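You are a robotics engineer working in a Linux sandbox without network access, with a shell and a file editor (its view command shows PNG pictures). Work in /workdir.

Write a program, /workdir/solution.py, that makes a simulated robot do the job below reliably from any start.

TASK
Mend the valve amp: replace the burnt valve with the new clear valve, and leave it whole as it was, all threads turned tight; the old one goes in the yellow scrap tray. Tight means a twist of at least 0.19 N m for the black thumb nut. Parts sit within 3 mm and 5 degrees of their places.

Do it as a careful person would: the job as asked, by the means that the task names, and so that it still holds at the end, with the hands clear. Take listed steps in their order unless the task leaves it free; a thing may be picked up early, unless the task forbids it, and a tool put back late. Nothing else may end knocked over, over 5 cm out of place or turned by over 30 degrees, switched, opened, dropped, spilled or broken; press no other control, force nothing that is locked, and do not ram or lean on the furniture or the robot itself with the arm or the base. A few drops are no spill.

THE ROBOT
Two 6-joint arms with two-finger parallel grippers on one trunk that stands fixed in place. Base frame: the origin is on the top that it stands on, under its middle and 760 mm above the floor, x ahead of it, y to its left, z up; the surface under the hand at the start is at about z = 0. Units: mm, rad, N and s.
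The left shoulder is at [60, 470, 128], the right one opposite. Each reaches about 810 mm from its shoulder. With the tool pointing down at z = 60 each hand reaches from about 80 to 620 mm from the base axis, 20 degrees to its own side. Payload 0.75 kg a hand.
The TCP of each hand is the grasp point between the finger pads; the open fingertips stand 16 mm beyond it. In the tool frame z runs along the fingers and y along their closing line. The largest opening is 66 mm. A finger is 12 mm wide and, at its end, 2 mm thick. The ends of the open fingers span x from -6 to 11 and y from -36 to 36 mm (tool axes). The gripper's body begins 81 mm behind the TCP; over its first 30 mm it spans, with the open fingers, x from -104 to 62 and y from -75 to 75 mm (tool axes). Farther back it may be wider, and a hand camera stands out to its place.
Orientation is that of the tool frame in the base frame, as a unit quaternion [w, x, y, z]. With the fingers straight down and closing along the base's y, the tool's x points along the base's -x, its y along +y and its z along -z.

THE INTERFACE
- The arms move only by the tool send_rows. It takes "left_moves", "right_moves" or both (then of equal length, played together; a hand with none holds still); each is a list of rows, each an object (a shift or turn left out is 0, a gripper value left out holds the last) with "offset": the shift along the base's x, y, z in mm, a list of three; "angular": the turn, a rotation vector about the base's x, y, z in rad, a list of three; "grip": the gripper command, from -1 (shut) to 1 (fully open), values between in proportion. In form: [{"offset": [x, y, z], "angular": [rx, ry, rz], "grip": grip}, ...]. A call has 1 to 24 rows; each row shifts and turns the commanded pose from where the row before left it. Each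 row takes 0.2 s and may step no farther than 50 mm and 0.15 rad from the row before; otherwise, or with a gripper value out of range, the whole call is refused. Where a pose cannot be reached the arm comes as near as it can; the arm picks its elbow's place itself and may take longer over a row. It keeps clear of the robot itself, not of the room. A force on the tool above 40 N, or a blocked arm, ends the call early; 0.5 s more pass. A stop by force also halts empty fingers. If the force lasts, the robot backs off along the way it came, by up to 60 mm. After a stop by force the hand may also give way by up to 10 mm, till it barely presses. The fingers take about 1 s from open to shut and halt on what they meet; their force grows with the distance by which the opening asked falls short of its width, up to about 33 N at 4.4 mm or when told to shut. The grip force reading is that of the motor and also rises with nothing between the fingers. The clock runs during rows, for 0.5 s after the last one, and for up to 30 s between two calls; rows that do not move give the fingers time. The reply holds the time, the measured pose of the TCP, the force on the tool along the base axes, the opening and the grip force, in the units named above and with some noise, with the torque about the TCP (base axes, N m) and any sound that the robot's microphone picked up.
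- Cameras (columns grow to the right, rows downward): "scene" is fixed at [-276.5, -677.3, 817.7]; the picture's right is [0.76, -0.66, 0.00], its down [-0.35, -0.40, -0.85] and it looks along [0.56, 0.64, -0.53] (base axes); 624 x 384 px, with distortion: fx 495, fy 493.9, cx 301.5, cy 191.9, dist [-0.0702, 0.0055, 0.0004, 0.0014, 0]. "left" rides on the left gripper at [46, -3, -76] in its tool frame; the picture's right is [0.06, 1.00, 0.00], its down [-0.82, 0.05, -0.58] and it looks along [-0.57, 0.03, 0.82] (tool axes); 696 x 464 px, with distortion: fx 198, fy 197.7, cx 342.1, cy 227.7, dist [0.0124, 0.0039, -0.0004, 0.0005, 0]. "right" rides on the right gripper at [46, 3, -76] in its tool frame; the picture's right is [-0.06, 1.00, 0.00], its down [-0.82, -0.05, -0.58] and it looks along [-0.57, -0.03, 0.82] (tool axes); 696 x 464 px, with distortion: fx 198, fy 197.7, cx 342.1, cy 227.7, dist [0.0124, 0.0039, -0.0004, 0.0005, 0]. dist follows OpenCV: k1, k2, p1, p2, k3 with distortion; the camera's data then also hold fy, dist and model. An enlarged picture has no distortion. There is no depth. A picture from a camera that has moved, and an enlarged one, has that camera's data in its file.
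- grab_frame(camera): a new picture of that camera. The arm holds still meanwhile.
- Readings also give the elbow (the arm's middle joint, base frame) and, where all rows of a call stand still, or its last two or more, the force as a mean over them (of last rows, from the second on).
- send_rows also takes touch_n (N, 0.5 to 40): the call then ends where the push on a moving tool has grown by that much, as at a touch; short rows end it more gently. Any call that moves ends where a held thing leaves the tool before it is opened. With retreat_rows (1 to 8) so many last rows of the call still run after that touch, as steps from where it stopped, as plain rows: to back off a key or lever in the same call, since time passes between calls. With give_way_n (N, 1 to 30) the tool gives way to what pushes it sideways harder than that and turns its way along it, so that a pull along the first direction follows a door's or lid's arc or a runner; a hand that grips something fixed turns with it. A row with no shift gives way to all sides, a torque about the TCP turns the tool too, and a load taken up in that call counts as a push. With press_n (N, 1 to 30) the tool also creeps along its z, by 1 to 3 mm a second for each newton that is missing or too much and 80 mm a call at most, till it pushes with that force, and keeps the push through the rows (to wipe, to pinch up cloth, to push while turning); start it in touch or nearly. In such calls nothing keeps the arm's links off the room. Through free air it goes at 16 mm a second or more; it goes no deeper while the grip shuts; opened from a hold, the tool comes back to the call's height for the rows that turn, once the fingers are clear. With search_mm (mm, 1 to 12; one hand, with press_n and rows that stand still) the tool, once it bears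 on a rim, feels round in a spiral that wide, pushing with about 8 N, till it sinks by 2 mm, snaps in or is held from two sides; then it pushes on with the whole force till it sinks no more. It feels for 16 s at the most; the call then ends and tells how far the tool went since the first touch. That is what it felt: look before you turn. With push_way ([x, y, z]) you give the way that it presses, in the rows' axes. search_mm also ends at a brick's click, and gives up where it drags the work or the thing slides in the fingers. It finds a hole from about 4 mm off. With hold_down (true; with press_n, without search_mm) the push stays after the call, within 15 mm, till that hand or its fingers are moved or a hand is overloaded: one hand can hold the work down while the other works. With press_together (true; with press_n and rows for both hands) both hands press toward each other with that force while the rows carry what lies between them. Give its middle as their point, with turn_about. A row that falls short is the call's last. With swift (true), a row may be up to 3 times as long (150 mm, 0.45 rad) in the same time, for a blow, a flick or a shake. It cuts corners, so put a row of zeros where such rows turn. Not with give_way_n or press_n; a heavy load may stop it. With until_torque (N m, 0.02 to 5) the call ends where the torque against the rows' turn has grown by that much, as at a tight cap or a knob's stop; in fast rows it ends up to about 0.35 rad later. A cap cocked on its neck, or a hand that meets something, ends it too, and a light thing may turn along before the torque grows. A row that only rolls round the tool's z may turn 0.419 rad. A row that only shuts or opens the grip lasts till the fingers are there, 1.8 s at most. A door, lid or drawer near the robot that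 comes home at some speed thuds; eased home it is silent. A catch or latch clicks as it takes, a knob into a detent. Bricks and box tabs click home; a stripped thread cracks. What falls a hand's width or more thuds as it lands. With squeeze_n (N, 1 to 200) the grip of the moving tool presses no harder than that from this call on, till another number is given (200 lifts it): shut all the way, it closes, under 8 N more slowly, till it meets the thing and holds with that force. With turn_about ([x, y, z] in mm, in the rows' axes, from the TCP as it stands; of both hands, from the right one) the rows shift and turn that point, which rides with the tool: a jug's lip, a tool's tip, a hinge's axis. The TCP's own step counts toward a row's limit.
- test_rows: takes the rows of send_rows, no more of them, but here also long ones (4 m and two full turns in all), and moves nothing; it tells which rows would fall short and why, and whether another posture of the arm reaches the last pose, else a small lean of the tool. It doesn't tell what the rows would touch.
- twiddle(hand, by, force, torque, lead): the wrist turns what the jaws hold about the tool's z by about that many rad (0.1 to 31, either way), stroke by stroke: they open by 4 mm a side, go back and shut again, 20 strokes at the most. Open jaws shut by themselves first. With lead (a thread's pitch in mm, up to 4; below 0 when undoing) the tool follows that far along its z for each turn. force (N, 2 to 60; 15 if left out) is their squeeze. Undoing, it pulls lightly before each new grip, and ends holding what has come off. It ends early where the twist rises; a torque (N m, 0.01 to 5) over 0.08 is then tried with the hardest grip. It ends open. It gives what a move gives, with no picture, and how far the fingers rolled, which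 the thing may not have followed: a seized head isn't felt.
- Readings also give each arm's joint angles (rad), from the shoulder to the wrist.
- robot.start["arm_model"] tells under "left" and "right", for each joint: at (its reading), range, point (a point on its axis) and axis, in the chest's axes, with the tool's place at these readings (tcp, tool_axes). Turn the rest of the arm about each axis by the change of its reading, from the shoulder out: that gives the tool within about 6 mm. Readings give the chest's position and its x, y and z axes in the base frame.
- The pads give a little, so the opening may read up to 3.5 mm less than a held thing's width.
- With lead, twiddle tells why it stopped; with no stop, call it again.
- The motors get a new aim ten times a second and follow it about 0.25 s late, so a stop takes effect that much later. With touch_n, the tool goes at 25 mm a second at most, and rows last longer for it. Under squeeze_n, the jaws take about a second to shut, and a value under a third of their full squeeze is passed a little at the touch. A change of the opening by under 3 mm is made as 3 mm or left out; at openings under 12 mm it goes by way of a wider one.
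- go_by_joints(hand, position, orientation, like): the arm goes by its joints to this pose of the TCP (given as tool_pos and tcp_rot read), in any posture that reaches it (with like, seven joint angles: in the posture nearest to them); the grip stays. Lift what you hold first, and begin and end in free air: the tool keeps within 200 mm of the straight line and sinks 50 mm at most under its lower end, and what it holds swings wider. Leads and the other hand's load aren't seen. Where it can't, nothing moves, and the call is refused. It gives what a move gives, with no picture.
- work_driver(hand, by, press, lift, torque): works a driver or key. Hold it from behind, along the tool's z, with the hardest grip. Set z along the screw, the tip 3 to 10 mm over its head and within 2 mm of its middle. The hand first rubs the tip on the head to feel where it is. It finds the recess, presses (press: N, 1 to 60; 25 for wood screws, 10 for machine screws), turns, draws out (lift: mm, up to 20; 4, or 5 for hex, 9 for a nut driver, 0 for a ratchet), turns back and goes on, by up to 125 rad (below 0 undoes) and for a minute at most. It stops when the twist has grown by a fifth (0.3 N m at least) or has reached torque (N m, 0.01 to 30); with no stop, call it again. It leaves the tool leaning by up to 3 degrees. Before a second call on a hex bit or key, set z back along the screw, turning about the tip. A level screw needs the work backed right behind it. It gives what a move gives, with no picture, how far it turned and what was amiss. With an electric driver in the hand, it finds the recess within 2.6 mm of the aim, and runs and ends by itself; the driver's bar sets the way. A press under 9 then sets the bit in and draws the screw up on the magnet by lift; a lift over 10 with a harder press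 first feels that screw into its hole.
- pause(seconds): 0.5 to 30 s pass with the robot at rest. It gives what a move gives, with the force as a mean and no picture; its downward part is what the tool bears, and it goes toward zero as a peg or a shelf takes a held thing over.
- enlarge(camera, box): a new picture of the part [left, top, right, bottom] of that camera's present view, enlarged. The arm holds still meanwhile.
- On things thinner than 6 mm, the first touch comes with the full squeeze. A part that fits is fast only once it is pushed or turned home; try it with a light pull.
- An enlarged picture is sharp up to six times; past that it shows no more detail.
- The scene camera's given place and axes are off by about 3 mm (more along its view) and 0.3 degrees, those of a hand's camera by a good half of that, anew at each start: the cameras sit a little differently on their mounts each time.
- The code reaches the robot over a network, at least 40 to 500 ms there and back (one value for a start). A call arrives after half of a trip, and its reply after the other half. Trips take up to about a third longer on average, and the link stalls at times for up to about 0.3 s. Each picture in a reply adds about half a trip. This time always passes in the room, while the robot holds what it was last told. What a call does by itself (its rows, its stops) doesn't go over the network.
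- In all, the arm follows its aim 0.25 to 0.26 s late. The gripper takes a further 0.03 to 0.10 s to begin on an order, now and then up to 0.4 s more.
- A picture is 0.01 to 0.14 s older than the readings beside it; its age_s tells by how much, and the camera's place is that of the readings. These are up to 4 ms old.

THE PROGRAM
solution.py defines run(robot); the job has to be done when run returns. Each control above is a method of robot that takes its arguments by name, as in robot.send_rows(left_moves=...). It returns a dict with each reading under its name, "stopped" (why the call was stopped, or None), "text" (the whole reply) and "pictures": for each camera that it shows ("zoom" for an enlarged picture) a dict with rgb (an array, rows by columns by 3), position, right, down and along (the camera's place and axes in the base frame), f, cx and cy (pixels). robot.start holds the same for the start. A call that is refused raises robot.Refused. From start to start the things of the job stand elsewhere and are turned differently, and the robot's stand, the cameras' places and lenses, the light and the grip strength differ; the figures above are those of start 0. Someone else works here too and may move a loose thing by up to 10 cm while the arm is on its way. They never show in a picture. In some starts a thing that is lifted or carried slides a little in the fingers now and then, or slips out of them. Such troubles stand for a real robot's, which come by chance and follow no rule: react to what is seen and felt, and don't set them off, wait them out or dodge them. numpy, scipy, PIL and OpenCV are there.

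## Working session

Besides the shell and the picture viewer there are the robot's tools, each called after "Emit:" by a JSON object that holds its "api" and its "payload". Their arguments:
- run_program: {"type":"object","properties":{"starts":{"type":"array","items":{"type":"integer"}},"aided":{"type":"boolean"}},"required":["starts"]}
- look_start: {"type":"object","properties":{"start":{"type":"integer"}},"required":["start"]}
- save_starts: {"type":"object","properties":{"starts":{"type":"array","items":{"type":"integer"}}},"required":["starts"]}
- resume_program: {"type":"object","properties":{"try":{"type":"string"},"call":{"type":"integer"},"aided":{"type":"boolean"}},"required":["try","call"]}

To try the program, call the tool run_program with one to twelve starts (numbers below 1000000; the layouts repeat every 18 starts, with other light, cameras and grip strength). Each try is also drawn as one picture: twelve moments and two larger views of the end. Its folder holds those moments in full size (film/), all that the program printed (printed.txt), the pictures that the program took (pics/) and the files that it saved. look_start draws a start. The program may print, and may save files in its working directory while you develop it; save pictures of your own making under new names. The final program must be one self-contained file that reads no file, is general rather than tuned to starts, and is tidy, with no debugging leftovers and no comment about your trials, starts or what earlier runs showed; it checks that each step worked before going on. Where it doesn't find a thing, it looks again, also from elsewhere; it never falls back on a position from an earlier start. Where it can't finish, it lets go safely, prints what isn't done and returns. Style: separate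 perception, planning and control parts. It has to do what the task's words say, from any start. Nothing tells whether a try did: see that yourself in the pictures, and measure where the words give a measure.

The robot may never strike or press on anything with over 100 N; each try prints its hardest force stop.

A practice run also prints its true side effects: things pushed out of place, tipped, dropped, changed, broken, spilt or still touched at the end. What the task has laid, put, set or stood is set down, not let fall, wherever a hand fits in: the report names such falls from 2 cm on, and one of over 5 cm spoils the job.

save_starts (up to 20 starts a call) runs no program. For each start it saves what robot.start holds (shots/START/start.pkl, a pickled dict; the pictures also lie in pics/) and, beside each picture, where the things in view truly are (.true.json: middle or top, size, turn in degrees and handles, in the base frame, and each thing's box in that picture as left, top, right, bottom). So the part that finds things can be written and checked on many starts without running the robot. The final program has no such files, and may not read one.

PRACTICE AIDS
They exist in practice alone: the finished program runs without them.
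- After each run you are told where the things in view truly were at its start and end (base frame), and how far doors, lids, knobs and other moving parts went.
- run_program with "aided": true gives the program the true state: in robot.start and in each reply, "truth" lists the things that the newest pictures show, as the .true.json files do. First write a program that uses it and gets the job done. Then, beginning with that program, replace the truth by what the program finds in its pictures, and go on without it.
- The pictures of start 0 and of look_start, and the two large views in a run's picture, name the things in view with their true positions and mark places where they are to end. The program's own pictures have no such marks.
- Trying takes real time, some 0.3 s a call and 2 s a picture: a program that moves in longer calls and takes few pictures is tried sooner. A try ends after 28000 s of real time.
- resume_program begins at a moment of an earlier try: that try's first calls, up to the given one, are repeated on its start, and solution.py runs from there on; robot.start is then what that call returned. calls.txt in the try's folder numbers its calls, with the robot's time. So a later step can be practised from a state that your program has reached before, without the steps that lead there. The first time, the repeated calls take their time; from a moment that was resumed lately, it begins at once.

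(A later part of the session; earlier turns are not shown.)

```bash
cd /workdir && cat src/p6_job.py
```

```text
class Worker:
    """The skills of the arm that does the job: looking, searching, carrying, picking, placing and inserting."""

    NUDGES = [(0, 0), (0, 0), (0.4, 1.1), (-1.1, 0.4), (-0.4, -1.1), (1.1, -0.4),
              (-1.7, 1.7), (-1.7, -1.7), (1.7, -1.7), (1.7, 1.7)]

    def __init__(self, robot, side):
        self.arm = Arm(robot, side)
        self.bench = self.arm.bench
        self.planner = Planner(self.bench)

    def check_hold(self):
        body = self.bench.held
        if body and self.arm.opening < self.planner.hold(body).width - 8:
            self.bench.lose(body)
            raise Trouble(f"the {body.name} has left the fingers")

    def look(self, closely_at=None):
        """Updates the bench from a new picture, and from an enlarged one of the given part if that is small."""
        self.check_hold()
        fit = self.bench.update(self.arm.picture())
        count, share = fit.agreement(self.bench.amp)
        if count > 50 and share < 0.3:
            raise Trouble("the amp is not where it should be")
        if closely_at not in (None, self.bench.guard):
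            middle = apply(self.bench.pose(closely_at), closely_at.solids[0].points.mean(0))
            fit = self.bench.update(self.arm.close_up(middle))
        return fit

    def expect(self, body, fit, share=0.55):
        """Gives a part up for lost unless the fit shows it, or else a close look. The guard's edge shows too little."""
        if not (self.bench.on_edge(body) or fit.shows(body, share) or self.look(body).shows(body, share)):
            self.bench.lose(body)
            raise Trouble(f"the {body.name} is not where it should be")

    def spot(self, body):
        """Looks for a lost part in the present view, closely at each likely place."""
        bench, picture = self.bench, self.look().picture
        if body is bench.tray:
            return bench.find_tray(picture)
        zoom = SIGNS[body.kind].zoom
        found = bench.recall(body, self.arm.close_up(bench.middle(body), zoom)) or any(
            bench.recognise(body, patch, self.arm.close_up((bench.pose(bench.board) @ patch)[:3, 3], zoom))
            for patch in bench.patches(body, picture))
        if found and body is bench.guard:
            bench.update(self.arm.close_up(bench.middle(body), 2))
        return found

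    def search(self, body):
        """Looks for a part, if it is lost, from one view after another. True once its place is known."""
        if body.located or self.spot(body):
            return True
        for view in self.planner.search_views(body):
            self.travel(view)
            if self.spot(body):
                return True
        return False

    def locate(self, body):
        if not self.search(body):
            raise Trouble(f"the {body.name} is nowhere to be seen")

    def go(self, *corners):
        self.arm.follow(self.planner.way(self.arm.pose, *corners))
        self.check_hold()

    def travel(self, goal):
        """Goes up, across and down to the goal."""
        arm, planner = self.arm, self.planner
        end = planner.over(goal)
        wrist = planner.joints(planner.within_reach(end))[5]
        if abs(wrist - arm.joints[5]) > 1:
            self.go(planner.over(arm.pose))
            arm.roll_to(wrist, step=0.2 if self.bench.held is self.bench.guard else 0.41)
        self.go(planner.over(arm.pose), end, goal)

    def retreat(self):
        """Lets go of all but a carried part, and rises into free air from whatever state a trouble has left."""
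        arm = self.arm
        with suppress(Trouble):
            self.check_hold()
        if arm.shut and not self.bench.held:
            arm.grip(arm.opening + 16)
        arm.rise(self.planner.over(arm.pose)[2, 3] - arm.pose[2, 3])
        arm.sync()
        self.check_hold()

    def reach(self, body, *goals, hold=None):
        """Brings the fingers to a part that is to go to these poses."""
        self.locate(body)
        arm, hold = self.arm, hold or self.planner.hold(body)
        grip = self.planner.grip(body, *goals, hold=hold)
        if grip is None:
            self.bench.lose(body)
            raise Trouble(f"the hand can't get at the {body.name}")
        self.travel(raised(self.bench.pose(body) @ grip, hold.hover))
        arm.grip(hold.opening)
        self.bench.loosen(body, spread(0.3, 0))
        self.expect(body, self.look(body))
        arm.glide(raised(self.bench.pose(body) @ grip, hold.hover - 17), 8)
        arm.glide(self.bench.pose(body) @ grip, 6)
        self.expect(body, self.look(), 0.35)
        arm.settle(self.bench.pose(body) @ grip, 0.7)

    def clasp(self, body, squeeze):
        self.arm.grip(0, squeeze_n=squeeze)
        if abs(self.arm.opening - self.planner.hold(body).width) > 4.5:
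            self.bench.lose(body)
            raise Trouble(f"the fingers did not shut on the {body.name}")

    def pick(self, body, *goals):
        self.reach(body, *goals)
        self.clasp(body, self.planner.hold(body).squeeze)
        self.bench.take(body)

    def lift(self, height):
        """Draws the held part straight up out of its place, and sees that it came along."""
        arm, body, start = self.arm, self.bench.held, self.arm.pose
        arm.glide(raised(start, height), 3, free=False)
        arm.glide(raised(arm.pose, 20), 10)
        if not self.look().shows(body, 0.4):
            arm.glide(start, 5, free=False)
            self.bench.lose(body)
            raise Trouble(f"the {body.name} did not come along")

    def shove(self, body, distance):
        """Pushes a fallen part sideways with the shut fingers: a nut off its rim, or the guard out of a nook."""
        self.reach(body, hold=POKE)
        way = (self.bench.middle(body) - apply(self.arm.pose, FINGER_REACH * UP))[:2]
        if body is self.bench.guard:
            across = heading_way(yaw_of(self.bench.pose(body)))[:2]
            way = across * (across @ way)
        self.arm.glide(shift(*distance * way / norm(way)) @ self.arm.pose, 3, free=False)
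        self.bench.lose(body)
        self.go(self.planner.over(self.arm.pose))
        self.arm.grip(66)

    def turn_up(self, guard):
        """Lets the guard down on a free place with its top up: from its edge by tipping, from its back end over end."""
        arm, planner = self.arm, self.planner
        self.pick(guard)
        arm.glide(planner.over(arm.pose), 5, free=False)
        self.check_hold()
        upturned = self.bench.upturned(guard)
        poses = planner.swinging(guard) if upturned else planner.tipping(guard)
        self.travel(poses[0])
        if upturned:
            arm.grip(0, squeeze_n=3)
        arm.follow(poses[1:], free=False)
        arm.grip(planner.hold(guard).opening)
        self.bench.lose(guard)
        self.go(arm.pose @ shift(z=-30), planner.over(arm.pose))

    def make_ready(self, body):
        """Gets a part that has fallen awkwardly to lie so that the hand can take it."""
        bench = self.bench
        for _ in range(4):
            self.locate(body)
            if bench.on_rim(body):
                self.shove(body, 26)
            elif body is bench.guard and self.planner.grip(body) is None:
                self.shove(body, 55)
            elif bench.on_edge(body) or bench.upturned(body):
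                self.turn_up(body)
            else:
                return
        raise Trouble(f"the {body.name} lies so that it can't be taken")

    def obtain(self, body, height, *goals):
        """Picks a part up from wherever it is, unless the hand has it already."""
        if body is not self.bench.held:
            self.make_ready(body)
            self.pick(body, *goals)
            self.lift(height)

    def straighten(self, body, tilt, beside=np.inf):
        """Sets the held part down in a roomy place and takes it anew, if it is more askew in the hand than this."""
        pose = self.bench.pose(body, self.bench.hand)
        if tilt_of(pose) > tilt or norm(pose[:2, 3]) > beside:
            self.park()
            self.obtain(body, 10)

    def release(self, support, seat, doubt):
        """Lets go of the held part, which now has this pose on a support, and looks at it from above."""
        arm, body = self.arm, self.bench.held
        hold = HOLDS[body.kind]
        arm.relax()
        arm.grip(hold.opening)
        self.bench.put(body, support, seat, doubt)
        arm.glide(raised(arm.pose, hold.hover), 8)
        self.expect(body, self.look(body))

    def set_down(self, seat):
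        """Sets the held part down at this seat on the board."""
        arm, bench, body = self.arm, self.bench, self.bench.held
        self.travel(self.planner.carrying(body, bench.board, raised(seat, 35)))
        self.look()
        arm.glide(self.planner.carrying(body, bench.board, raised(seat, 6)), 8)
        arm.glide(self.planner.carrying(body, bench.board, raised(seat, -2)), 2, free=False)
        self.check_hold()
        rest = bench.pose(body, bench.board)
        if rest[2, 3] > seat[2, 3] + 5:
            raise Trouble(f"the {body.name} did not get down")
        self.release(bench.board, frame(seat[:3, :3], (*rest[:2, 3], seat[2, 3])),
                     spread(3, 3, 4) if bench.lies(body) else spread(1.5, 0.1, 0.1, 1.5 * (body is bench.guard)))

    def park(self):
        """Sets the held part down on a free place. A guard that sinks flat from its edge has to be found anew."""
        body = self.bench.held
        self.set_down(self.planner.parking(body))
        if self.bench.on_edge(body):
            self.bench.lose(body)

    def put_aside(self, body, height):
        self.obtain(body, height)
        self.park()

    def hover_to_lay(self, place):
        self.travel(raised(self.planner.laying(self.bench.held, place)[0], 50))
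        return self.look().picture

    def lay(self, place):
        """Lays the valve that the hand holds upright over a place down flat on it, and backs away."""
        arm, valve = self.arm, self.bench.held
        poses = self.planner.laying(valve, place)
        arm.glide(raised(poses[0], 8), 10)
        arm.grip(0, squeeze_n=8)
        self.check_hold()
        arm.follow([raised(poses[0], 4), raised(poses[0], 1)] + [raised(pose, -2) for pose in poses], free=False)
        arm.grip(VALVE_HOLD.opening)
        self.bench.put(valve, None, frame(None, place), spread(0, 0))
        self.bench.lose(valve)
        self.go(arm.pose @ shift(z=-50), raised(poses[0], 70))

    def insert(self, seat, depth, proof=lambda: True):
        """Slides the held part down to a seat on the amp, which it enters this far above it.

        A nut that lands on its stud's rim is felt in. It all begins again a little to the side
        as long as the part isn't seen at the seat, or fails the proof.
        """
        arm, bench, body = self.arm, self.bench, self.bench.held

        def aim(height, nudge=(0, 0)):
            return self.planner.carrying(body, bench.amp, shift(*nudge, height) @ seat)

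        self.travel(aim(depth + 25))
        self.look(body)
        for nudge in self.NUDGES:
            arm.glide(aim(depth + 6, nudge), 6)
            self.look(body)
            tip = apply(bench.pose(body, bench.hand), (0, 0, -HOLDS[body.kind].depth))
            arm.settle(aim(depth, nudge), 0.35, tip, above=4)
            arm.sink(bench.offset(body, seat)[1] - depth + 5)
            entered = bench.offset(body, seat)[1] < depth - 2
            if entered and depth > 5:
                arm.glide(aim(-2), 1.5, free=False)
            elif body.kind == "nut":
                arm.feel_in()
            self.look()
            beside, height, turn = bench.offset(body, seat)
            if beside < 3 and height < depth / 2 and turn < 3 * DEG and proof():
                return
            if body.kind == "nut":
                self.retreat()
            else:
                arm.glide(raised(arm.pose, depth + 12 - height), 3, free=False)
        raise Trouble(f"the {body.name} does not go into its place")

    def let_go(self):
        """Sets down what the hand holds, on a free place if it can, else right below; then takes the hand away."""
        arm, bench = self.arm, self.bench
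        with suppress(Trouble):
            self.retreat()
            if bench.held and bench.held.kind == "valve" and not bench.lies(bench.held):
                place = apply(bench.pose(bench.board), self.planner.parking(bench.held)[:3, 3] * (1, 1, 0))
                self.hover_to_lay(place)
                self.lay(place)
            elif bench.held:
                self.park()
        with suppress(Trouble):
            if bench.held:
                arm.rise(-arm.pose[2, 3], touch_n=5)
                bench.lose(bench.held)
            self.retreat()


# ======================================================================================
# The job
# ======================================================================================

class Job(Worker):
    """The steps of the repair. Each one checks its own result, and can be taken up again after a trouble."""

    ATTEMPTS = 5
    TIGHT = 0.19
    LEAD = THREAD_PITCH / (2 * np.pi)

    def __init__(self, robot):
        pictures = [Picture(robot.start["pictures"][camera]) for camera in ("scene", "left", "right")]
        self.mats = by_score([mat for picture in pictures for mat in find_mats(picture, picture.pose)])
        super().__init__(robot, "right" if self.mats and self.mats[0][1, 3] < 0 else "left")
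        self.burnt, self.socket, self.loose = None, None, set()

    def steps(self):
        return [("find the amp and the tray", self.prepare),
                ("take off the first thumb nut", lambda: self.remove_nut(0)),
                ("take off the second thumb nut", lambda: self.remove_nut(1)),
                ("take off the guard", lambda: self.put_aside(self.bench.guard, 20)),
                ("tell which valve is burnt", self.inspect),
                ("pull and scrap the burnt valve", lambda: self.remove(self.burnt, self.socket, self.pull_valve)),
                ("plug in the new valve", self.fit_valve),
                ("gather what has fallen", self.gather),
                ("put the guard back", self.fit_guard),
                ("screw the first thumb nut tight", lambda: self.fit_nut(0)),
                ("screw the second thumb nut tight", lambda: self.fit_nut(1)),
                ("take the hand away", self.withdraw)]

    def attempt(self, step):
        """Does a step; after a trouble it backs off, takes a new look at the board and tries again."""
        for count in range(self.ATTEMPTS):
            try:
                if count:
                    self.retreat()
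                    self.survey()
                step()
                return True
            except Trouble as trouble:
                print(f"Trouble: {trouble}.")
        return False

    def survey(self):
        """Makes sure where the board and the amp are, from as many views as it takes."""
        arm, bench, planner = self.arm, self.bench, self.planner
        if not bench.held:
            arm.grip(66)
        mats = [bench.pose(bench.board)] if bench.amp.located else self.mats[:2]
        views = [view for mat in mats for view in planner.overviews(mat)] + list(planner.sweep())
        for view in views:
            self.travel(view)
            picture = arm.picture()
            if bench.discover(picture):
                return
            for closer in [view for mat in bench.mats(picture)[:1] for view in planner.overviews(mat)][:1]:
                self.travel(closer)
                if bench.discover(arm.picture()):
                    return
        raise Trouble("the amp is not to be seen")

    def prepare(self):
        if not self.bench.amp.located:
            self.arm.sync()
            self.survey()
        self.locate(self.bench.tray)

    def remove(self, body, seat, undo):
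        """Takes a part off its seat on the amp and stows it. One that falls out of sight or reach is left for later."""
        if body in self.loose and not self.search(body):
            return
        self.locate(body)
        if self.bench.sits(body, seat):
            undo()
        self.loose.add(body)
        if body is self.bench.held or self.planner.grip(body) is not None:
            self.stow(body)

    def stow(self, body):
        if body is self.burnt:
            self.scrap()
        else:
            self.put_aside(body, 10)
        self.loose.remove(body)

    def gather(self):
        for body in list(self.loose):
            self.stow(body)

    def nut_seat(self, index, height=0.0):
        return shift(*STUDS[index], GUARD_HEIGHT + height)

    def nut_height(self, index):
        return np.clip(self.bench.offset(self.bench.nuts[index], self.nut_seat(index))[1], 0, THREAD_LENGTH)

    def regrip(self, nut, wrist, squeeze):
        """Opens, rolls the wrist to this angle, and shuts on the nut again, in line with its stud."""
        arm, bench = self.arm, self.bench
        arm.grip(NUT_HOLD.opening + 10)
        arm.roll_to(wrist)
        self.expect(nut, self.look(), 0.45)
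        arm.settle(bench.pose(nut) @ pointing_down((0, 0, NUT_HOLD.height), yaw_of(bench.pose(bench.hand, nut))), 0.9)
        arm.relax()
        self.clasp(nut, squeeze)

    def turn_nut(self, index, angle, step=0.41, **options):
        """Turns the gripped nut, positive to tighten, and follows it along the thread. Gives the angle turned."""
        arm, before = self.arm, self.arm.joints[5]
        whole = arm.roll(angle, step, **options)
        turned = before - arm.joints[5]
        height = np.clip(self.nut_height(index) - turned * self.LEAD, 0, THREAD_LENGTH)
        self.bench.put(self.bench.nuts[index], self.bench.amp, self.nut_seat(index, height), spread(0.1, 0.3))
        if not whole:
            raise Trouble("a thumb nut does not turn freely")
        return turned

    def comes_off(self, nut):
        """Pulls lightly at the gripped nut, and takes it along if it follows."""
        arm, bench, start = self.arm, self.bench, self.arm.pose
        bench.take(nut)
        arm.glide(raised(start, 6), 2, free=False)
        if arm.pose[2, 3] > start[2, 3] + 3:
            self.loose.add(nut)
            self.lift(10)
            return True
        bench.put(nut, *bench.taken_from, spread(0.1, 0.3))
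        arm.bear(start, 0)
        return False

    def unscrew(self, index):
        """Turns a nut off its stud, till it comes along with the hand."""
        arm, nut = self.arm, self.bench.nuts[index]
        self.reach(nut)
        left = (THREAD_LENGTH - self.nut_height(index)) / self.LEAD
        if left < 2 * np.pi:
            self.clasp(nut, NUT_HOLD.squeeze)
            if self.comes_off(nut):
                return
        for stroke in range(14):
            self.regrip(nut, -arm.WRIST_RANGE, NUT_HOLD.squeeze if stroke else 200)
            if not stroke:
                left += self.turn_nut(index, -0.5, 0.05)
            left += self.turn_nut(index, arm.joints[5] - arm.WRIST_RANGE)
            if left < 0 and self.comes_off(nut):
                return
        raise Trouble("a thumb nut does not come off")

    def remove_nut(self, index):
        self.remove(self.bench.nuts[index], self.nut_seat(index), lambda: self.unscrew(index))

    def inspect(self):
        """Tells the burnt valve by its dull top."""
        arm, bench = self.arm, self.bench
        amp = bench.pose(bench.amp)
        tops = [apply(amp, (GUARD_AT[0] + x, 0, SOCKET_HEIGHT + VALVE_HEIGHT)) for x in (0, -30, 20)]
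        for view in self.planner.views(tops, tops[0][2] + 70, amp, 18 * DEG):
            self.travel(view)
            self.look()
            gloss = [bench.gloss(arm.close_up(apply(bench.pose(valve), 45 * UP), 4), valve) for valve in bench.valves]
            if min(gloss) < 0.6 * max(gloss):
                index = int(np.argmin(gloss))
                self.burnt, self.socket = bench.valves[index], shift(*SOCKETS[index], SOCKET_HEIGHT)
                self.burnt.name = "burnt valve"
                return
        raise Trouble("neither valve looks burnt")

    def pull_valve(self):
        arm, bench, valve = self.arm, self.bench, self.burnt
        self.pick(valve)
        line, free = arm.pose, CONTACT_LENGTH - bench.offset(valve, self.socket)[1]
        for force in range(8, 65, 4):
            pulled = arm.bear(line, -force)
            self.check_hold()
            if arm.pose[2, 3] > line[2, 3] + max(free, 0) + 2:
                bench.loosen(valve, spread(3, 3, 5))
                arm.glide(raised(line, max(arm.pose[2, 3] - line[2, 3], PIN_LENGTH) + 4), 3, free=False)
                return self.lift(5)
            if not pulled:
                break
        arm.relax()
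        bench.lose(valve)
        raise Trouble("the burnt valve does not come out")

    def scrap(self):
        bench, planner, valve, tray = self.bench, self.planner, self.burnt, self.bench.tray
        self.locate(valve)
        if bench.in_tray(valve):
            return
        self.obtain(valve, 15)
        for view in planner.views([bench.pose(tray)[:3, 3]], 200):
            self.travel(view)
        bench.lose(tray)
        self.locate(tray)
        if bench.lies(valve):
            flat = bench.pose(tray, bench.board) @ shift(z=TRAY_FLOOR) @ planner.rest(valve)
            self.set_down(planner.seat(valve, bench.board, flat))
            return
        if bench.tray_floor(self.hover_to_lay(apply(bench.pose(tray), TRAY_FLOOR * UP)))[0] < 0.7:
            bench.lose(tray)
            raise Trouble("the tray is not where it should be")
        self.lay(apply(bench.pose(tray), TRAY_FLOOR * UP))
        if bench.tray_floor(self.look().picture)[1] < 0.05:
            raise Trouble("the burnt valve does not show in the tray")

    def stand_up(self, valve):
        """Stands a fallen valve in its block again, so that it can be taken from above."""
        bench = self.bench
        self.obtain(valve, 10)
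        self.straighten(valve, 60 * DEG)
        seat = self.planner.seat(valve, bench.amp, bench.pose(bench.board, bench.amp) @ shift(*BLOCK_AT, BLOCK_HEIGHT))
        self.insert(seat, PIN_LENGTH)
        self.release(bench.board, bench.pose(valve, bench.board), spread(1.0, 1.0, 2.0))

    def press_home(self):
        """Pushes the held valve into the socket, harder and harder till it snaps. True if it went in."""
        arm, bench, valve = self.arm, self.bench, self.bench.held
        seat = self.socket @ upright((0, 0, 0), yaw_of(bench.pose(valve, bench.amp)))
        line, start = self.planner.carrying(valve, bench.amp, seat), arm.pose[2, 3]
        for force in range(12, 65, 4):
            if not arm.bear(line, force) or arm.push > 33:
                break
            if arm.heard("snap"):
                arm.bear(line, force - 4)
                break
        arm.bear(line, 0)
        return arm.pose[2, 3] < start - CONTACT_LENGTH / 2

    def fit_valve(self):
        bench, valve = self.bench, self.bench.spare
        self.locate(valve)
        if tilt_of(bench.pose(valve, bench.hand if valve is bench.held else None)) > 30 * DEG:
            self.stand_up(valve)
        if bench.sits(valve, self.socket, CONTACT_LENGTH + 1):
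            self.pick(valve)
            self.press_home()
        else:
            self.obtain(valve, 15, bench.pose(bench.amp) @ self.socket)
            self.insert(raised(self.socket, CONTACT_LENGTH), PIN_LENGTH - CONTACT_LENGTH, self.press_home)
        self.look()
        self.release(bench.amp, bench.pose(valve, bench.amp), spread(0.5, 1.0, 1.0))
        beside, height, turn = bench.offset(valve, self.socket)
        if beside > 2 or height > 2 or turn > 4 * DEG:
            raise Trouble("the new valve is not home")

    def fit_guard(self):
        bench, guard = self.bench, self.bench.guard
        seat = shift(*GUARD_AT, GUARD_HEIGHT)
        self.obtain(guard, 15 if guard.parent is bench.amp else 5)
        self.straighten(guard, 10 * DEG, 20)
        seat = self.planner.seat(guard, bench.amp, seat)
        self.insert(seat, STUD_HEIGHT - GUARD_HEIGHT + GUARD_PLATE)
        self.release(bench.amp, bench.pose(guard, bench.amp), spread(1.0, 1.0, 0.5, 0.5))
        beside, height, turn = bench.offset(guard, seat)
        if beside > 2.5 or height > 2 or turn > 2 * DEG:
            raise Trouble("the guard does not lie on its posts")
        bench.put(guard, bench.amp, seat, spread(0.7, 0.05, 0.05, 0.4))

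    def start_nut(self, index):
        """Sets a nut on the top of its stud's thread, and lets go of it."""
        bench, nut, seat = self.bench, self.bench.nuts[index], self.nut_seat(index, THREAD_LENGTH)
        self.obtain(nut, 5)
        self.straighten(nut, 8 * DEG)
        self.insert(self.planner.seat(nut, bench.amp, seat), STUD_HEIGHT - seat[2, 3])
        bench.put(nut, bench.amp, seat, spread(0.3, 0.3))
        self.retreat()

    def fit_nut(self, index):
        arm, bench, nut = self.arm, self.bench, self.bench.nuts[index]
        self.locate(nut)
        fresh = not bench.sits(nut, self.nut_seat(index))
        if fresh:
            self.start_nut(index)
        self.reach(nut)
        left = THREAD_LENGTH / self.LEAD - 1.0 if fresh else self.nut_height(index) / self.LEAD - 4.0
        while left > 0.2:
            self.regrip(nut, arm.WRIST_RANGE, NUT_HOLD.squeeze)
            left -= self.turn_nut(index, min(left, arm.joints[5] + arm.WRIST_RANGE), until_torque=0.3)
        twist = self.tighten(index)
        arm.grip(NUT_HOLD.opening)
        arm.glide(raised(arm.pose, NUT_HOLD.hover), 8)
        bench.loosen(nut, spread(0, 1))
        self.expect(nut, self.look(nut))
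        if self.nut_height(index) > 1.5:
            raise Trouble("a thumb nut is stuck above the guard")
        print(f"Thumb nut {index + 1} is tight at {twist:.2f} N m.")

    def tighten(self, index):
        """Turns a nut on in small steps till it is well over tight. Gives its twist, beyond the wrist's friction."""
        arm, twists = self.arm, []
        for _ in range(4):
            self.regrip(self.bench.nuts[index], 2.0, 200)
            while arm.joints[5] > -2.0:
                friction = min(np.median(twists[:6]), 0.2) if twists else 0.2
                recent = np.array(twists[-4:] or [0.0]) - friction
                if recent[-1] > 1.75 * self.TIGHT or recent.min() > 1.25 * self.TIGHT:
                    return recent[-1]
                self.turn_nut(index, 0.07 if recent[-1] > 0.08 else 0.15)
                twists.append(arm.twist)
        raise Trouble("a thumb nut does not get tight")

    def withdraw(self):
        self.go(raised(self.arm.pose, max(330 - self.arm.pose[2, 3], 0)))


def run(robot):
    job = Job(robot)
    steps = job.steps()
    for number, (_, step) in enumerate(steps):
        if not job.attempt(step):
            job.let_go()
            print("Not done: " + "; ".join(name for name, _ in steps[number:]) + ".")
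            return
    print("The amp is mended.")
```

```bash
cd /workdir && cat src/p4_planning.py
```

```text
# ======================================================================================
# Planning
# ======================================================================================

class Hold:
    """How a kind of part is held: the TCP's height on it, its width there, the opening before, the squeeze.

    The part reaches from depth under its own origin to top over it.
    """

    def __init__(self, height, width, opening, squeeze, depth, top, yaws):
        self.height, self.width, self.opening, self.squeeze = height, width, opening, squeeze
        self.depth, self.yaws = depth, np.radians(yaws)
        self.hover = top + FINGER_REACH - height + 25


NUT_HOLD = Hold(19.0, 2 * NUT_RADIUS - 1, 40, 22, 0.0, NUT_HEIGHT, range(0, 360, 15))
GUARD_HOLD = Hold(5.0, 2 * GUARD_HALF[0], 66, 28, GUARD_DEPTH, 0.0, (-90, 90))
FLANGE_HOLD = Hold(5.0, GUARD_DEPTH, 44, 28, 0.0, 0.0, (-90, 90))
VALVE_HOLD = Hold(52.0, 2 * GLASS_RADIUS - 1, 46, 200, PIN_LENGTH, VALVE_HEIGHT, range(0, 360, 15))
POKE = Hold(19.0, 0, 0, 22, 0.0, NUT_HEIGHT, range(90, 271, 15))
HOLDS = {"nut": NUT_HOLD, "guard": GUARD_HOLD, "valve": VALVE_HOLD}


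def hand_distance(points, opening):
    """How far each point (tool frame) lies from the fingers, their crossbar, the camera and the bracket opposite."""
    x, y, z = points[:, 0], abs(points[:, 1]), points[:, 2]
    back = FINGER_REACH - z
    finger = np.max([-back, opening / 2 - y, 0.9 * (y - opening / 2 - np.minimum(3 + 0.45 * back, 25)),
                     0.95 * (abs(x) - np.minimum(7 + 0.33 * back, 29))], axis=0)
    crossbar = np.max([z + 78, abs(x) - 36, y - 76], axis=0)
    camera = np.max([z + 60, abs(x - 50) - 20, y - 14], axis=0)
    bracket = np.max([z + 85, abs(x + 70) - 39, y - 28], axis=0)
    return np.min([finger, crossbar, camera, bracket], axis=0)


def room_for(poses, points, hold):
    """The least distance between these points and the hand at these poses, when it is open for a hold."""
    return min(hand_distance(apply(inverse(pose), points), hold.opening).min() for pose in poses)


def fingertips_at(height, yaw, lean):
    """A tool pose with the fingertips just past the z axis, and their lower corners at this height."""
    tips = 3.5 * np.sin(lean) * heading_way(yaw) + (height + 6 * abs(np.sin(lean))) * UP
    return pointing_down(tips, yaw, lean) @ shift(z=-FINGER_REACH)


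class Planner:
    """Chooses grasps, parking places and ways that the arm can reach and that keep the hand clear."""

    ROOM = 12.0
    SWING_AT = 52.0
    LEANS = [np.radians(leans) for leans in ([0], [-18, 18], [-27, 27], [-36, 36])]

    def __init__(self, bench):
        self.bench, self.chain = bench, bench.chain

    def bearing(self, point):
        """The heading from the shoulder to a point."""
        x, y = point[:2] - self.chain.shoulder[:2]
        return np.arctan2(y, x)

    def wrist_turn(self, pose):
        return abs(wrap(yaw_of(pose) - self.bearing(pose[:3, 3])))

    def joints(self, pose):
        """The joint readings for a pose that the arm reaches with some height to spare, or None."""
        joints = self.bench.joints_for(pose, self.chain.zero)
        if joints is None:
            return None
        joints[5] = wrap(joints[5])
        spare = self.bench.joints_for(raised(pose, 12), joints)
        return joints if self.chain.allows(joints) and self.chain.allows(spare) else None

    def workable(self, pose):
        """Whether the arm gets well over a pose, with its wrist bent enough to make fine moves."""
        joints = self.joints(raised(pose, 30))
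        return joints is not None and joints[4] > 0.55

    def within_reach(self, pose):
        """The pose, leaning outward as little as it takes for the arm to reach it."""
        axis = np.cross(heading_way(self.bearing(pose[:3, 3])), UP)
        for lean in np.radians(range(0, 51, 3)):
            leaning = moved(pose, np.r_[0, 0, 0, axis * lean])
            if self.joints(leaning) is not None:
                return leaning
        raise Trouble("a place is out of the arm's reach")

    def obstacles(self, *ignored):
        layout = self.bench.layout(self.bench.state)
        return np.vstack([apply(layout[body][0], solid.skin) for body in self.bench.parts
                          if body not in ignored and body.parent is not self.bench.hand
                          for solid in body.solids if solid.planes is not None])

    def fence(self):
        """Points to keep off: the arm's foot, the trunk, and beyond the board's far side, where things may stand."""
        board, foot = self.bench.pose(self.bench.board), self.chain.shoulder[:2]
        far = np.sign(board[:2, 0] @ (board[:2, 3] - foot)) * (MAT_HALF[0] + 50)
        return np.vstack([lathe([(130, 20), (130, 50), (100, 50), (70, 80), (70, 110), (70, 130)], foot),
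                          cylinder(75, range(0, 301, 20)),
                          apply(board, [(far, y, z) for y in range(-300, 301, 15) for z in (60, 110, 160)])])

    def hold(self, body):
        return FLANGE_HOLD if self.bench.on_edge(body) else HOLDS[body.kind]

    def extent(self, body, pose):
        """The corners of a part at a pose."""
        return apply(pose, np.vstack([-HOLDS[body.kind].depth * UP, *(solid.points for solid in body.solids)]))

    def flanks(self, body):
        """The frames, on a fallen part, along whose x axes it may be pushed."""
        if body is not self.bench.guard:
            return [inverse(lying(NUT_HEIGHT, yaw)) for yaw in (0, np.pi)]
        pose = self.bench.pose(body)
        heights = self.extent(body, pose)[:, 2]
        level = inverse(pose) @ upright((*pose[:2, 3], heights.min() + 3), yaw_of(pose))
        spots = [(10, 0), (-16, -95), (-16, 95)] if heights.max() < MAT_HEIGHT + CHASSIS_HEIGHT + 10 else []
        return [level @ upright((0, y, 0), yaw) @ shift(x) for x, y in spots for yaw in (0, np.pi)]

    def pokes(self, body):
        """Sets of poses for the shut fingers before a fallen part, first those that push it toward free room."""
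        others = cKDTree(apply(inverse(self.bench.pose(body)), np.vstack([self.obstacles(body), self.fence()])))
        skin, middle = np.vstack([solid.skin for solid in body.solids]), self.bench.middle(body, body)
        flanks = by_score((others.query(middle + 25 * flank[:3, 0])[0], flank) for flank in self.flanks(body))
        sets = ([flank @ shift(-20) @ fingertips_at(2, yaw, lean) for yaw in POKE.yaws for lean in leans]
                for flank in flanks for leans in self.LEANS)
        return ([pose for pose in poses if room_for([pose], skin, POKE) > 1] for poses in sets)

    def tops(self, body):
        """Sets of frames for a grip on the uppermost face of a nut or the guard, the preferred one first."""
        if self.bench.upturned(body):
            return [[shift(y=y) @ UNDERSIDE for y in (-self.SWING_AT, self.SWING_AT)]]
        top = shift()
        if self.bench.on_edge(body):
            side = np.sign(self.bench.pose(body)[2, 0])
            top = frame(rot((0, side * np.pi / 2, 0)), (side * GUARD_HALF[0], 0, -GUARD_DEPTH / 2))
        return [[top]] + [[shift(y=-y) @ top, shift(y=y) @ top] for y in (30, 55) if body is self.bench.guard]

    def grips(self, body, hold):
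        """Sets of hand poses on a part, the preferred one first. A fallen new valve is best taken aslant."""
        if hold is POKE:
            return self.pokes(body)
        if body.kind != "valve":
            return [[top @ fingertips_at(hold.height - FINGER_REACH, yaw, lean)
                     for top in tops for yaw in hold.yaws for lean in leans]
                    for tops in self.tops(body) for leans in self.LEANS]
        if self.bench.lies(body):
            manners = [([50], [0])] * (body is self.bench.spare) + [([70, 110], [0]), ([50, 70, 110], [-20, 0, 20])]
            return [[upright((0, 0, height), roll * DEG) @ pointing_down((9 if roll else 6, 0, 0), 0, -slant * DEG)
                     for slant in slants for roll in rolls for height in (40, 52)] for slants, rolls in manners]
        return [[pointing_down((0, 0, hold.height), yaw) for yaw in hold.yaws]]

    def best(self, choices, obstacles, hold):
        """Of (choice, hand poses) pairs, the choice that is reachable and roomy, with little wrist turn.

        Also gives the room that is left round the hand as it comes down to these poses, open for this hold.
        """
        points, rated = np.vstack([obstacles, self.fence()]), []
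        for choice, poses in choices:
            descent = [raised(pose, height) for pose in poses for height in np.arange(0, max(111 - pose[2, 3], 1), 20)]
            room = min(self.ROOM, room_for(descent, points, hold))
            rated.append((room - max(map(self.wrist_turn, poses)), (choice, poses, room)))
        for choice, poses, room in by_score(rated):
            if all(map(self.workable, poses)):
                return choice, room
        return None, -np.inf

    def grip(self, body, *goals, hold=None):
        """The hand's pose on a part for taking it, from above, from where it lies to these poses; or None."""
        places, obstacles, options = [self.bench.pose(body), *goals], self.obstacles(body), [(None, 0.0)]
        hold = hold or self.hold(body)
        for grips in self.grips(body, hold):
            options.append(self.best([(grip, [place @ grip for place in places]) for grip in grips], obstacles, hold))
            if options[-1][1] > 2.5:
                break
        return max(options, key=lambda option: option[1])[0]

    def carrying(self, body, support, seat):
        """The hand's pose that puts the held part at this pose on a support."""
        return self.bench.pose(support) @ seat @ self.bench.pose(self.bench.hand, body)

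    def turned(self, body, support, seat, obstacles, *later):
        """A seat for the held part, turned about the vertical as suits the present grip and any later ones best.

        Also gives the room that it leaves the hand.
        """
        middle, base = apply(seat, self.bench.middle(body, body)), self.bench.pose(support)
        grips, hold = [self.bench.pose(self.bench.hand, body), *later], self.hold(body)
        seats = [upright(middle, yaw) @ shift(*-middle) @ seat for yaw in hold.yaws - hold.yaws[0]]
        return self.best([(each, [base @ each @ grip for grip in grips]) for each in seats], obstacles, hold)

    def seat(self, body, support, seat):
        seat, room = self.turned(body, support, seat, self.obstacles(body))
        if room < 0:
            raise Trouble(f"the hand can't get the {body.name} to its place")
        return seat

    def rest(self, body):
        """How the held part rests on level ground at the origin.

        A valve that lies does so with the fingers level. A guard on its edge leans so far that it will sink flat.
        """
        if self.bench.on_edge(body):
            leaning = frame(rot((0, -50 * DEG * np.sign(self.bench.pose(body)[2, 0]), 0)))
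            return raised(leaning, -self.extent(body, leaning)[:, 2].min())
        if not self.bench.lies(body):
            return raised(UNDERSIDE if self.bench.upturned(body) else shift(), HOLDS[body.kind].depth)
        roll = wrap(yaw_of(self.bench.pose(self.bench.hand, body)), np.pi)
        return shift(z=VALVE_RADIUS) @ lying(2 * VALVE_MIDDLE) @ upright((0, 0, 0), -roll)

    def parking(self, body):
        """A free seat on the mat for the held part: the guard's next to the amp, others far from it."""
        bench, rest = self.bench, self.rest(body)
        board, amp = bench.pose(bench.board), bench.pose(bench.amp, bench.board)[:3, 3]
        shoulder, obstacles = apply(inverse(board), self.chain.shoulder), self.obstacles(body)
        others, skin = cKDTree(obstacles[:, :2]), np.vstack([solid.skin for solid in body.solids])
        rows = np.arange(25 - MAT_HALF[1], MAT_HALF[1] - 24.9, 5)
        if body is bench.guard:
            beside = (0, np.sign(shoulder[1]) * (MAT_HALF[1] + 45), -MAT_HEIGHT)
            places = [(0, y, 0) for y in sorted(rows, key=lambda y: abs(y - amp[1]))] + [beside]
            seats = [upright(place, np.pi / 2) @ rest for place in places]
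        else:
            seats = [shift(x, y) @ rest for x in np.arange(-60, 61, 5) for y in rows[::-3]]
            seats.sort(key=lambda seat: 0.1 * norm(seat[:3, 3] - shoulder) - abs(seat[1, 3] - amp[1]))
        later = self.grips(body, self.hold(body))[0][:1] if bench.lies(body) else []
        turn = np.pi if bench.on_edge(body) or bench.upturned(body) else 1.3
        for least in (self.ROOM, self.ROOM / 2, 2):
            for seat in seats:
                free = others.query(apply(board @ seat, skin)[:, :2])[0].min()
                if norm(seat[:2, 3] - shoulder[:2]) > 180 and free > least + 3:
                    seat, room = self.turned(body, bench.board, seat, obstacles, *later)
                    if room >= least and self.wrist_turn(self.carrying(body, bench.board, seat)) <= turn:
                        return seat
        raise Trouble(f"there is no free place for the {body.name}")

    def laying(self, valve, place):
        """The hand's poses that stand a held valve's foot beyond a place and then let the valve swing down on it."""
        length = norm(apply(self.bench.pose(valve, self.bench.hand), (0, 0, -PIN_LENGTH)))
        points, rated = self.obstacles(valve, self.bench.tray), []
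        for lean in np.radians([20, 30, 40, 50]):
            for turn in np.radians(range(-60, 61, 15)):
                yaw = self.bearing(place) + turn
                foot = place + 36 * heading_way(yaw)
                poses = [pointing_down(foot + length * (np.cos(t) * UP - np.sin(t) * heading_way(yaw))
                                       + 2 * np.sin(t) * UP, yaw, lean) for t in np.linspace(lean, 72 * DEG, 12)]
                rated.append((min(room_for(poses, points, VALVE_HOLD), self.ROOM) / 2 - abs(turn) - 3 * lean, poses))
        for poses in by_score(rated):
            if all(self.joints(pose) is not None for pose in (raised(poses[0], 50), poses[-1])):
                return poses
        raise Trouble("the place for the valve is out of the arm's reach")

    def tipping(self, guard):
        """The hand's poses that let the guard, held by a flange, down on a free place."""
        goal = self.carrying(guard, self.bench.board, self.parking(guard))
        return [raised(goal, height) for height in range(25, -3, -3)]

    def swinging(self, guard):
        """The hand's poses that draw the held, upturned guard up from a free place till it hangs, and lay it over."""
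        place, length, ways = self.bench.pose(self.bench.board) @ self.parking(guard), GUARD_HALF[1] + self.SWING_AT, []
        for yaw in (0, np.pi):
            start = place @ upright((0, 0, 0), yaw) @ self.bench.pose(self.bench.hand, guard)
            pinch = apply(start, (FINGER_REACH - 5) * UP)
            along, hand = (pinch - place[:3, 3]) * (1, 1, 0) / self.SWING_AT, shift(*-pinch) @ start
            foot, leaning = place[:3, 3] + 85 * along, frame(rot(20 * DEG * np.cross(along, UP))) @ hand
            arc = [foot + length * (np.cos(t) * UP - np.sin(t) * along) for t in np.radians(range(0, 85, 3))]
            for first in (pinch, pinch - 25 * along):
                rise = np.linspace(first + 15 * UP, foot + (length + 12) * UP, 26)
                poses = [shift(*at) @ hand for at in rise] + [shift(*at) @ leaning for at in (rise[-1], *arc)]
                ways.append((poses, [shift(*first) @ hand, poses[len(rise)], poses[-1]]))
        poses, room = self.best(ways, self.obstacles(guard), GUARD_HOLD)
        if room < 0:
            raise Trouble("there is no room to turn the guard over")
        return poses

    def over(self, pose):
        """The pose, raised till the fingers and what they hold are well above the amp."""
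        held, lowest = self.bench.held, pose[2, 3] - FINGER_REACH
        if held:
            lowest = min(lowest, self.extent(held, pose @ self.bench.pose(held, self.bench.hand))[:, 2].min())
        return raised(pose, max(MAT_HEIGHT + STUD_HEIGHT + 25 - lowest, 0))

    def way(self, *corners):
        """Poses along straight lines through the corners, closer where they sink; they may lean to stay in reach."""
        poses = []
        for start, end in zip(corners, corners[1:]):
            step = gap(start, end)
            count = int(np.ceil(max(norm(step[:3]) / 32, -step[2] / 20, norm(step[3:]) / 0.12, 0.01)))
            poses += [self.within_reach(moved(start, step * k / count)) for k in range(1, count + 1)]
        return poses

    def view(self, point, height, along=None, ahead=0.0):
        """A pose at this height from which the camera sees the point clear of the fingers, or None.

        The picture's width runs along the y axis of the pose along, if one is given. The line of sight
        runs the given angle ahead of the tool's axis.
        """
        yaw = self.bearing(point)
        if along is not None:
            yaw += wrap(yaw_of(along) - yaw, np.pi)
        for lean in np.radians(range(0, 51, 5)):
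            pose = pointing_down((0, 0, 0), yaw, lean)
            eye = apply(pose, self.bench.camera.seat[:3, 3])
            sight = np.tan(lean + ahead) * heading_way(yaw) - UP
            pose[:3, 3] = point - sight * (height + eye[2] - point[2]) - eye
            if self.joints(pose) is not None:
                return pose
        return None

    def views(self, points, *manner):
        return (view for view in (self.view(point, *manner) for point in points) if view is not None)

    def overviews(self, mat):
        """Views of a whole mat from high above."""
        return self.views([apply(mat, (0, y, 0)) for y in (0, 70, -70)], 330, mat, 9 * DEG)

    def sweep(self):
        """Views of the room before the arm."""
        x, y, _ = self.chain.shoulder
        return self.views([np.array([x + 220, y * share, 0]) for share in (0.5, 0, 1)], 330, np.eye(4), 9 * DEG)

    def search_views(self, body):
        """Views that cover the board and its surroundings, beginning where a part was last seen."""
        board = self.bench.pose(self.bench.board)
        grid = [(x, y, 0) for x in (-150, -50, 50) for y in (-270, -135, 0, 135, 270)]
        first = np.clip(apply(inverse(board), body.last_seen), grid[0], grid[-1])
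        grid.sort(key=lambda point: norm(point - first))
        return self.views(apply(board, [first, *grid]), 290, board, 6 * DEG)
```

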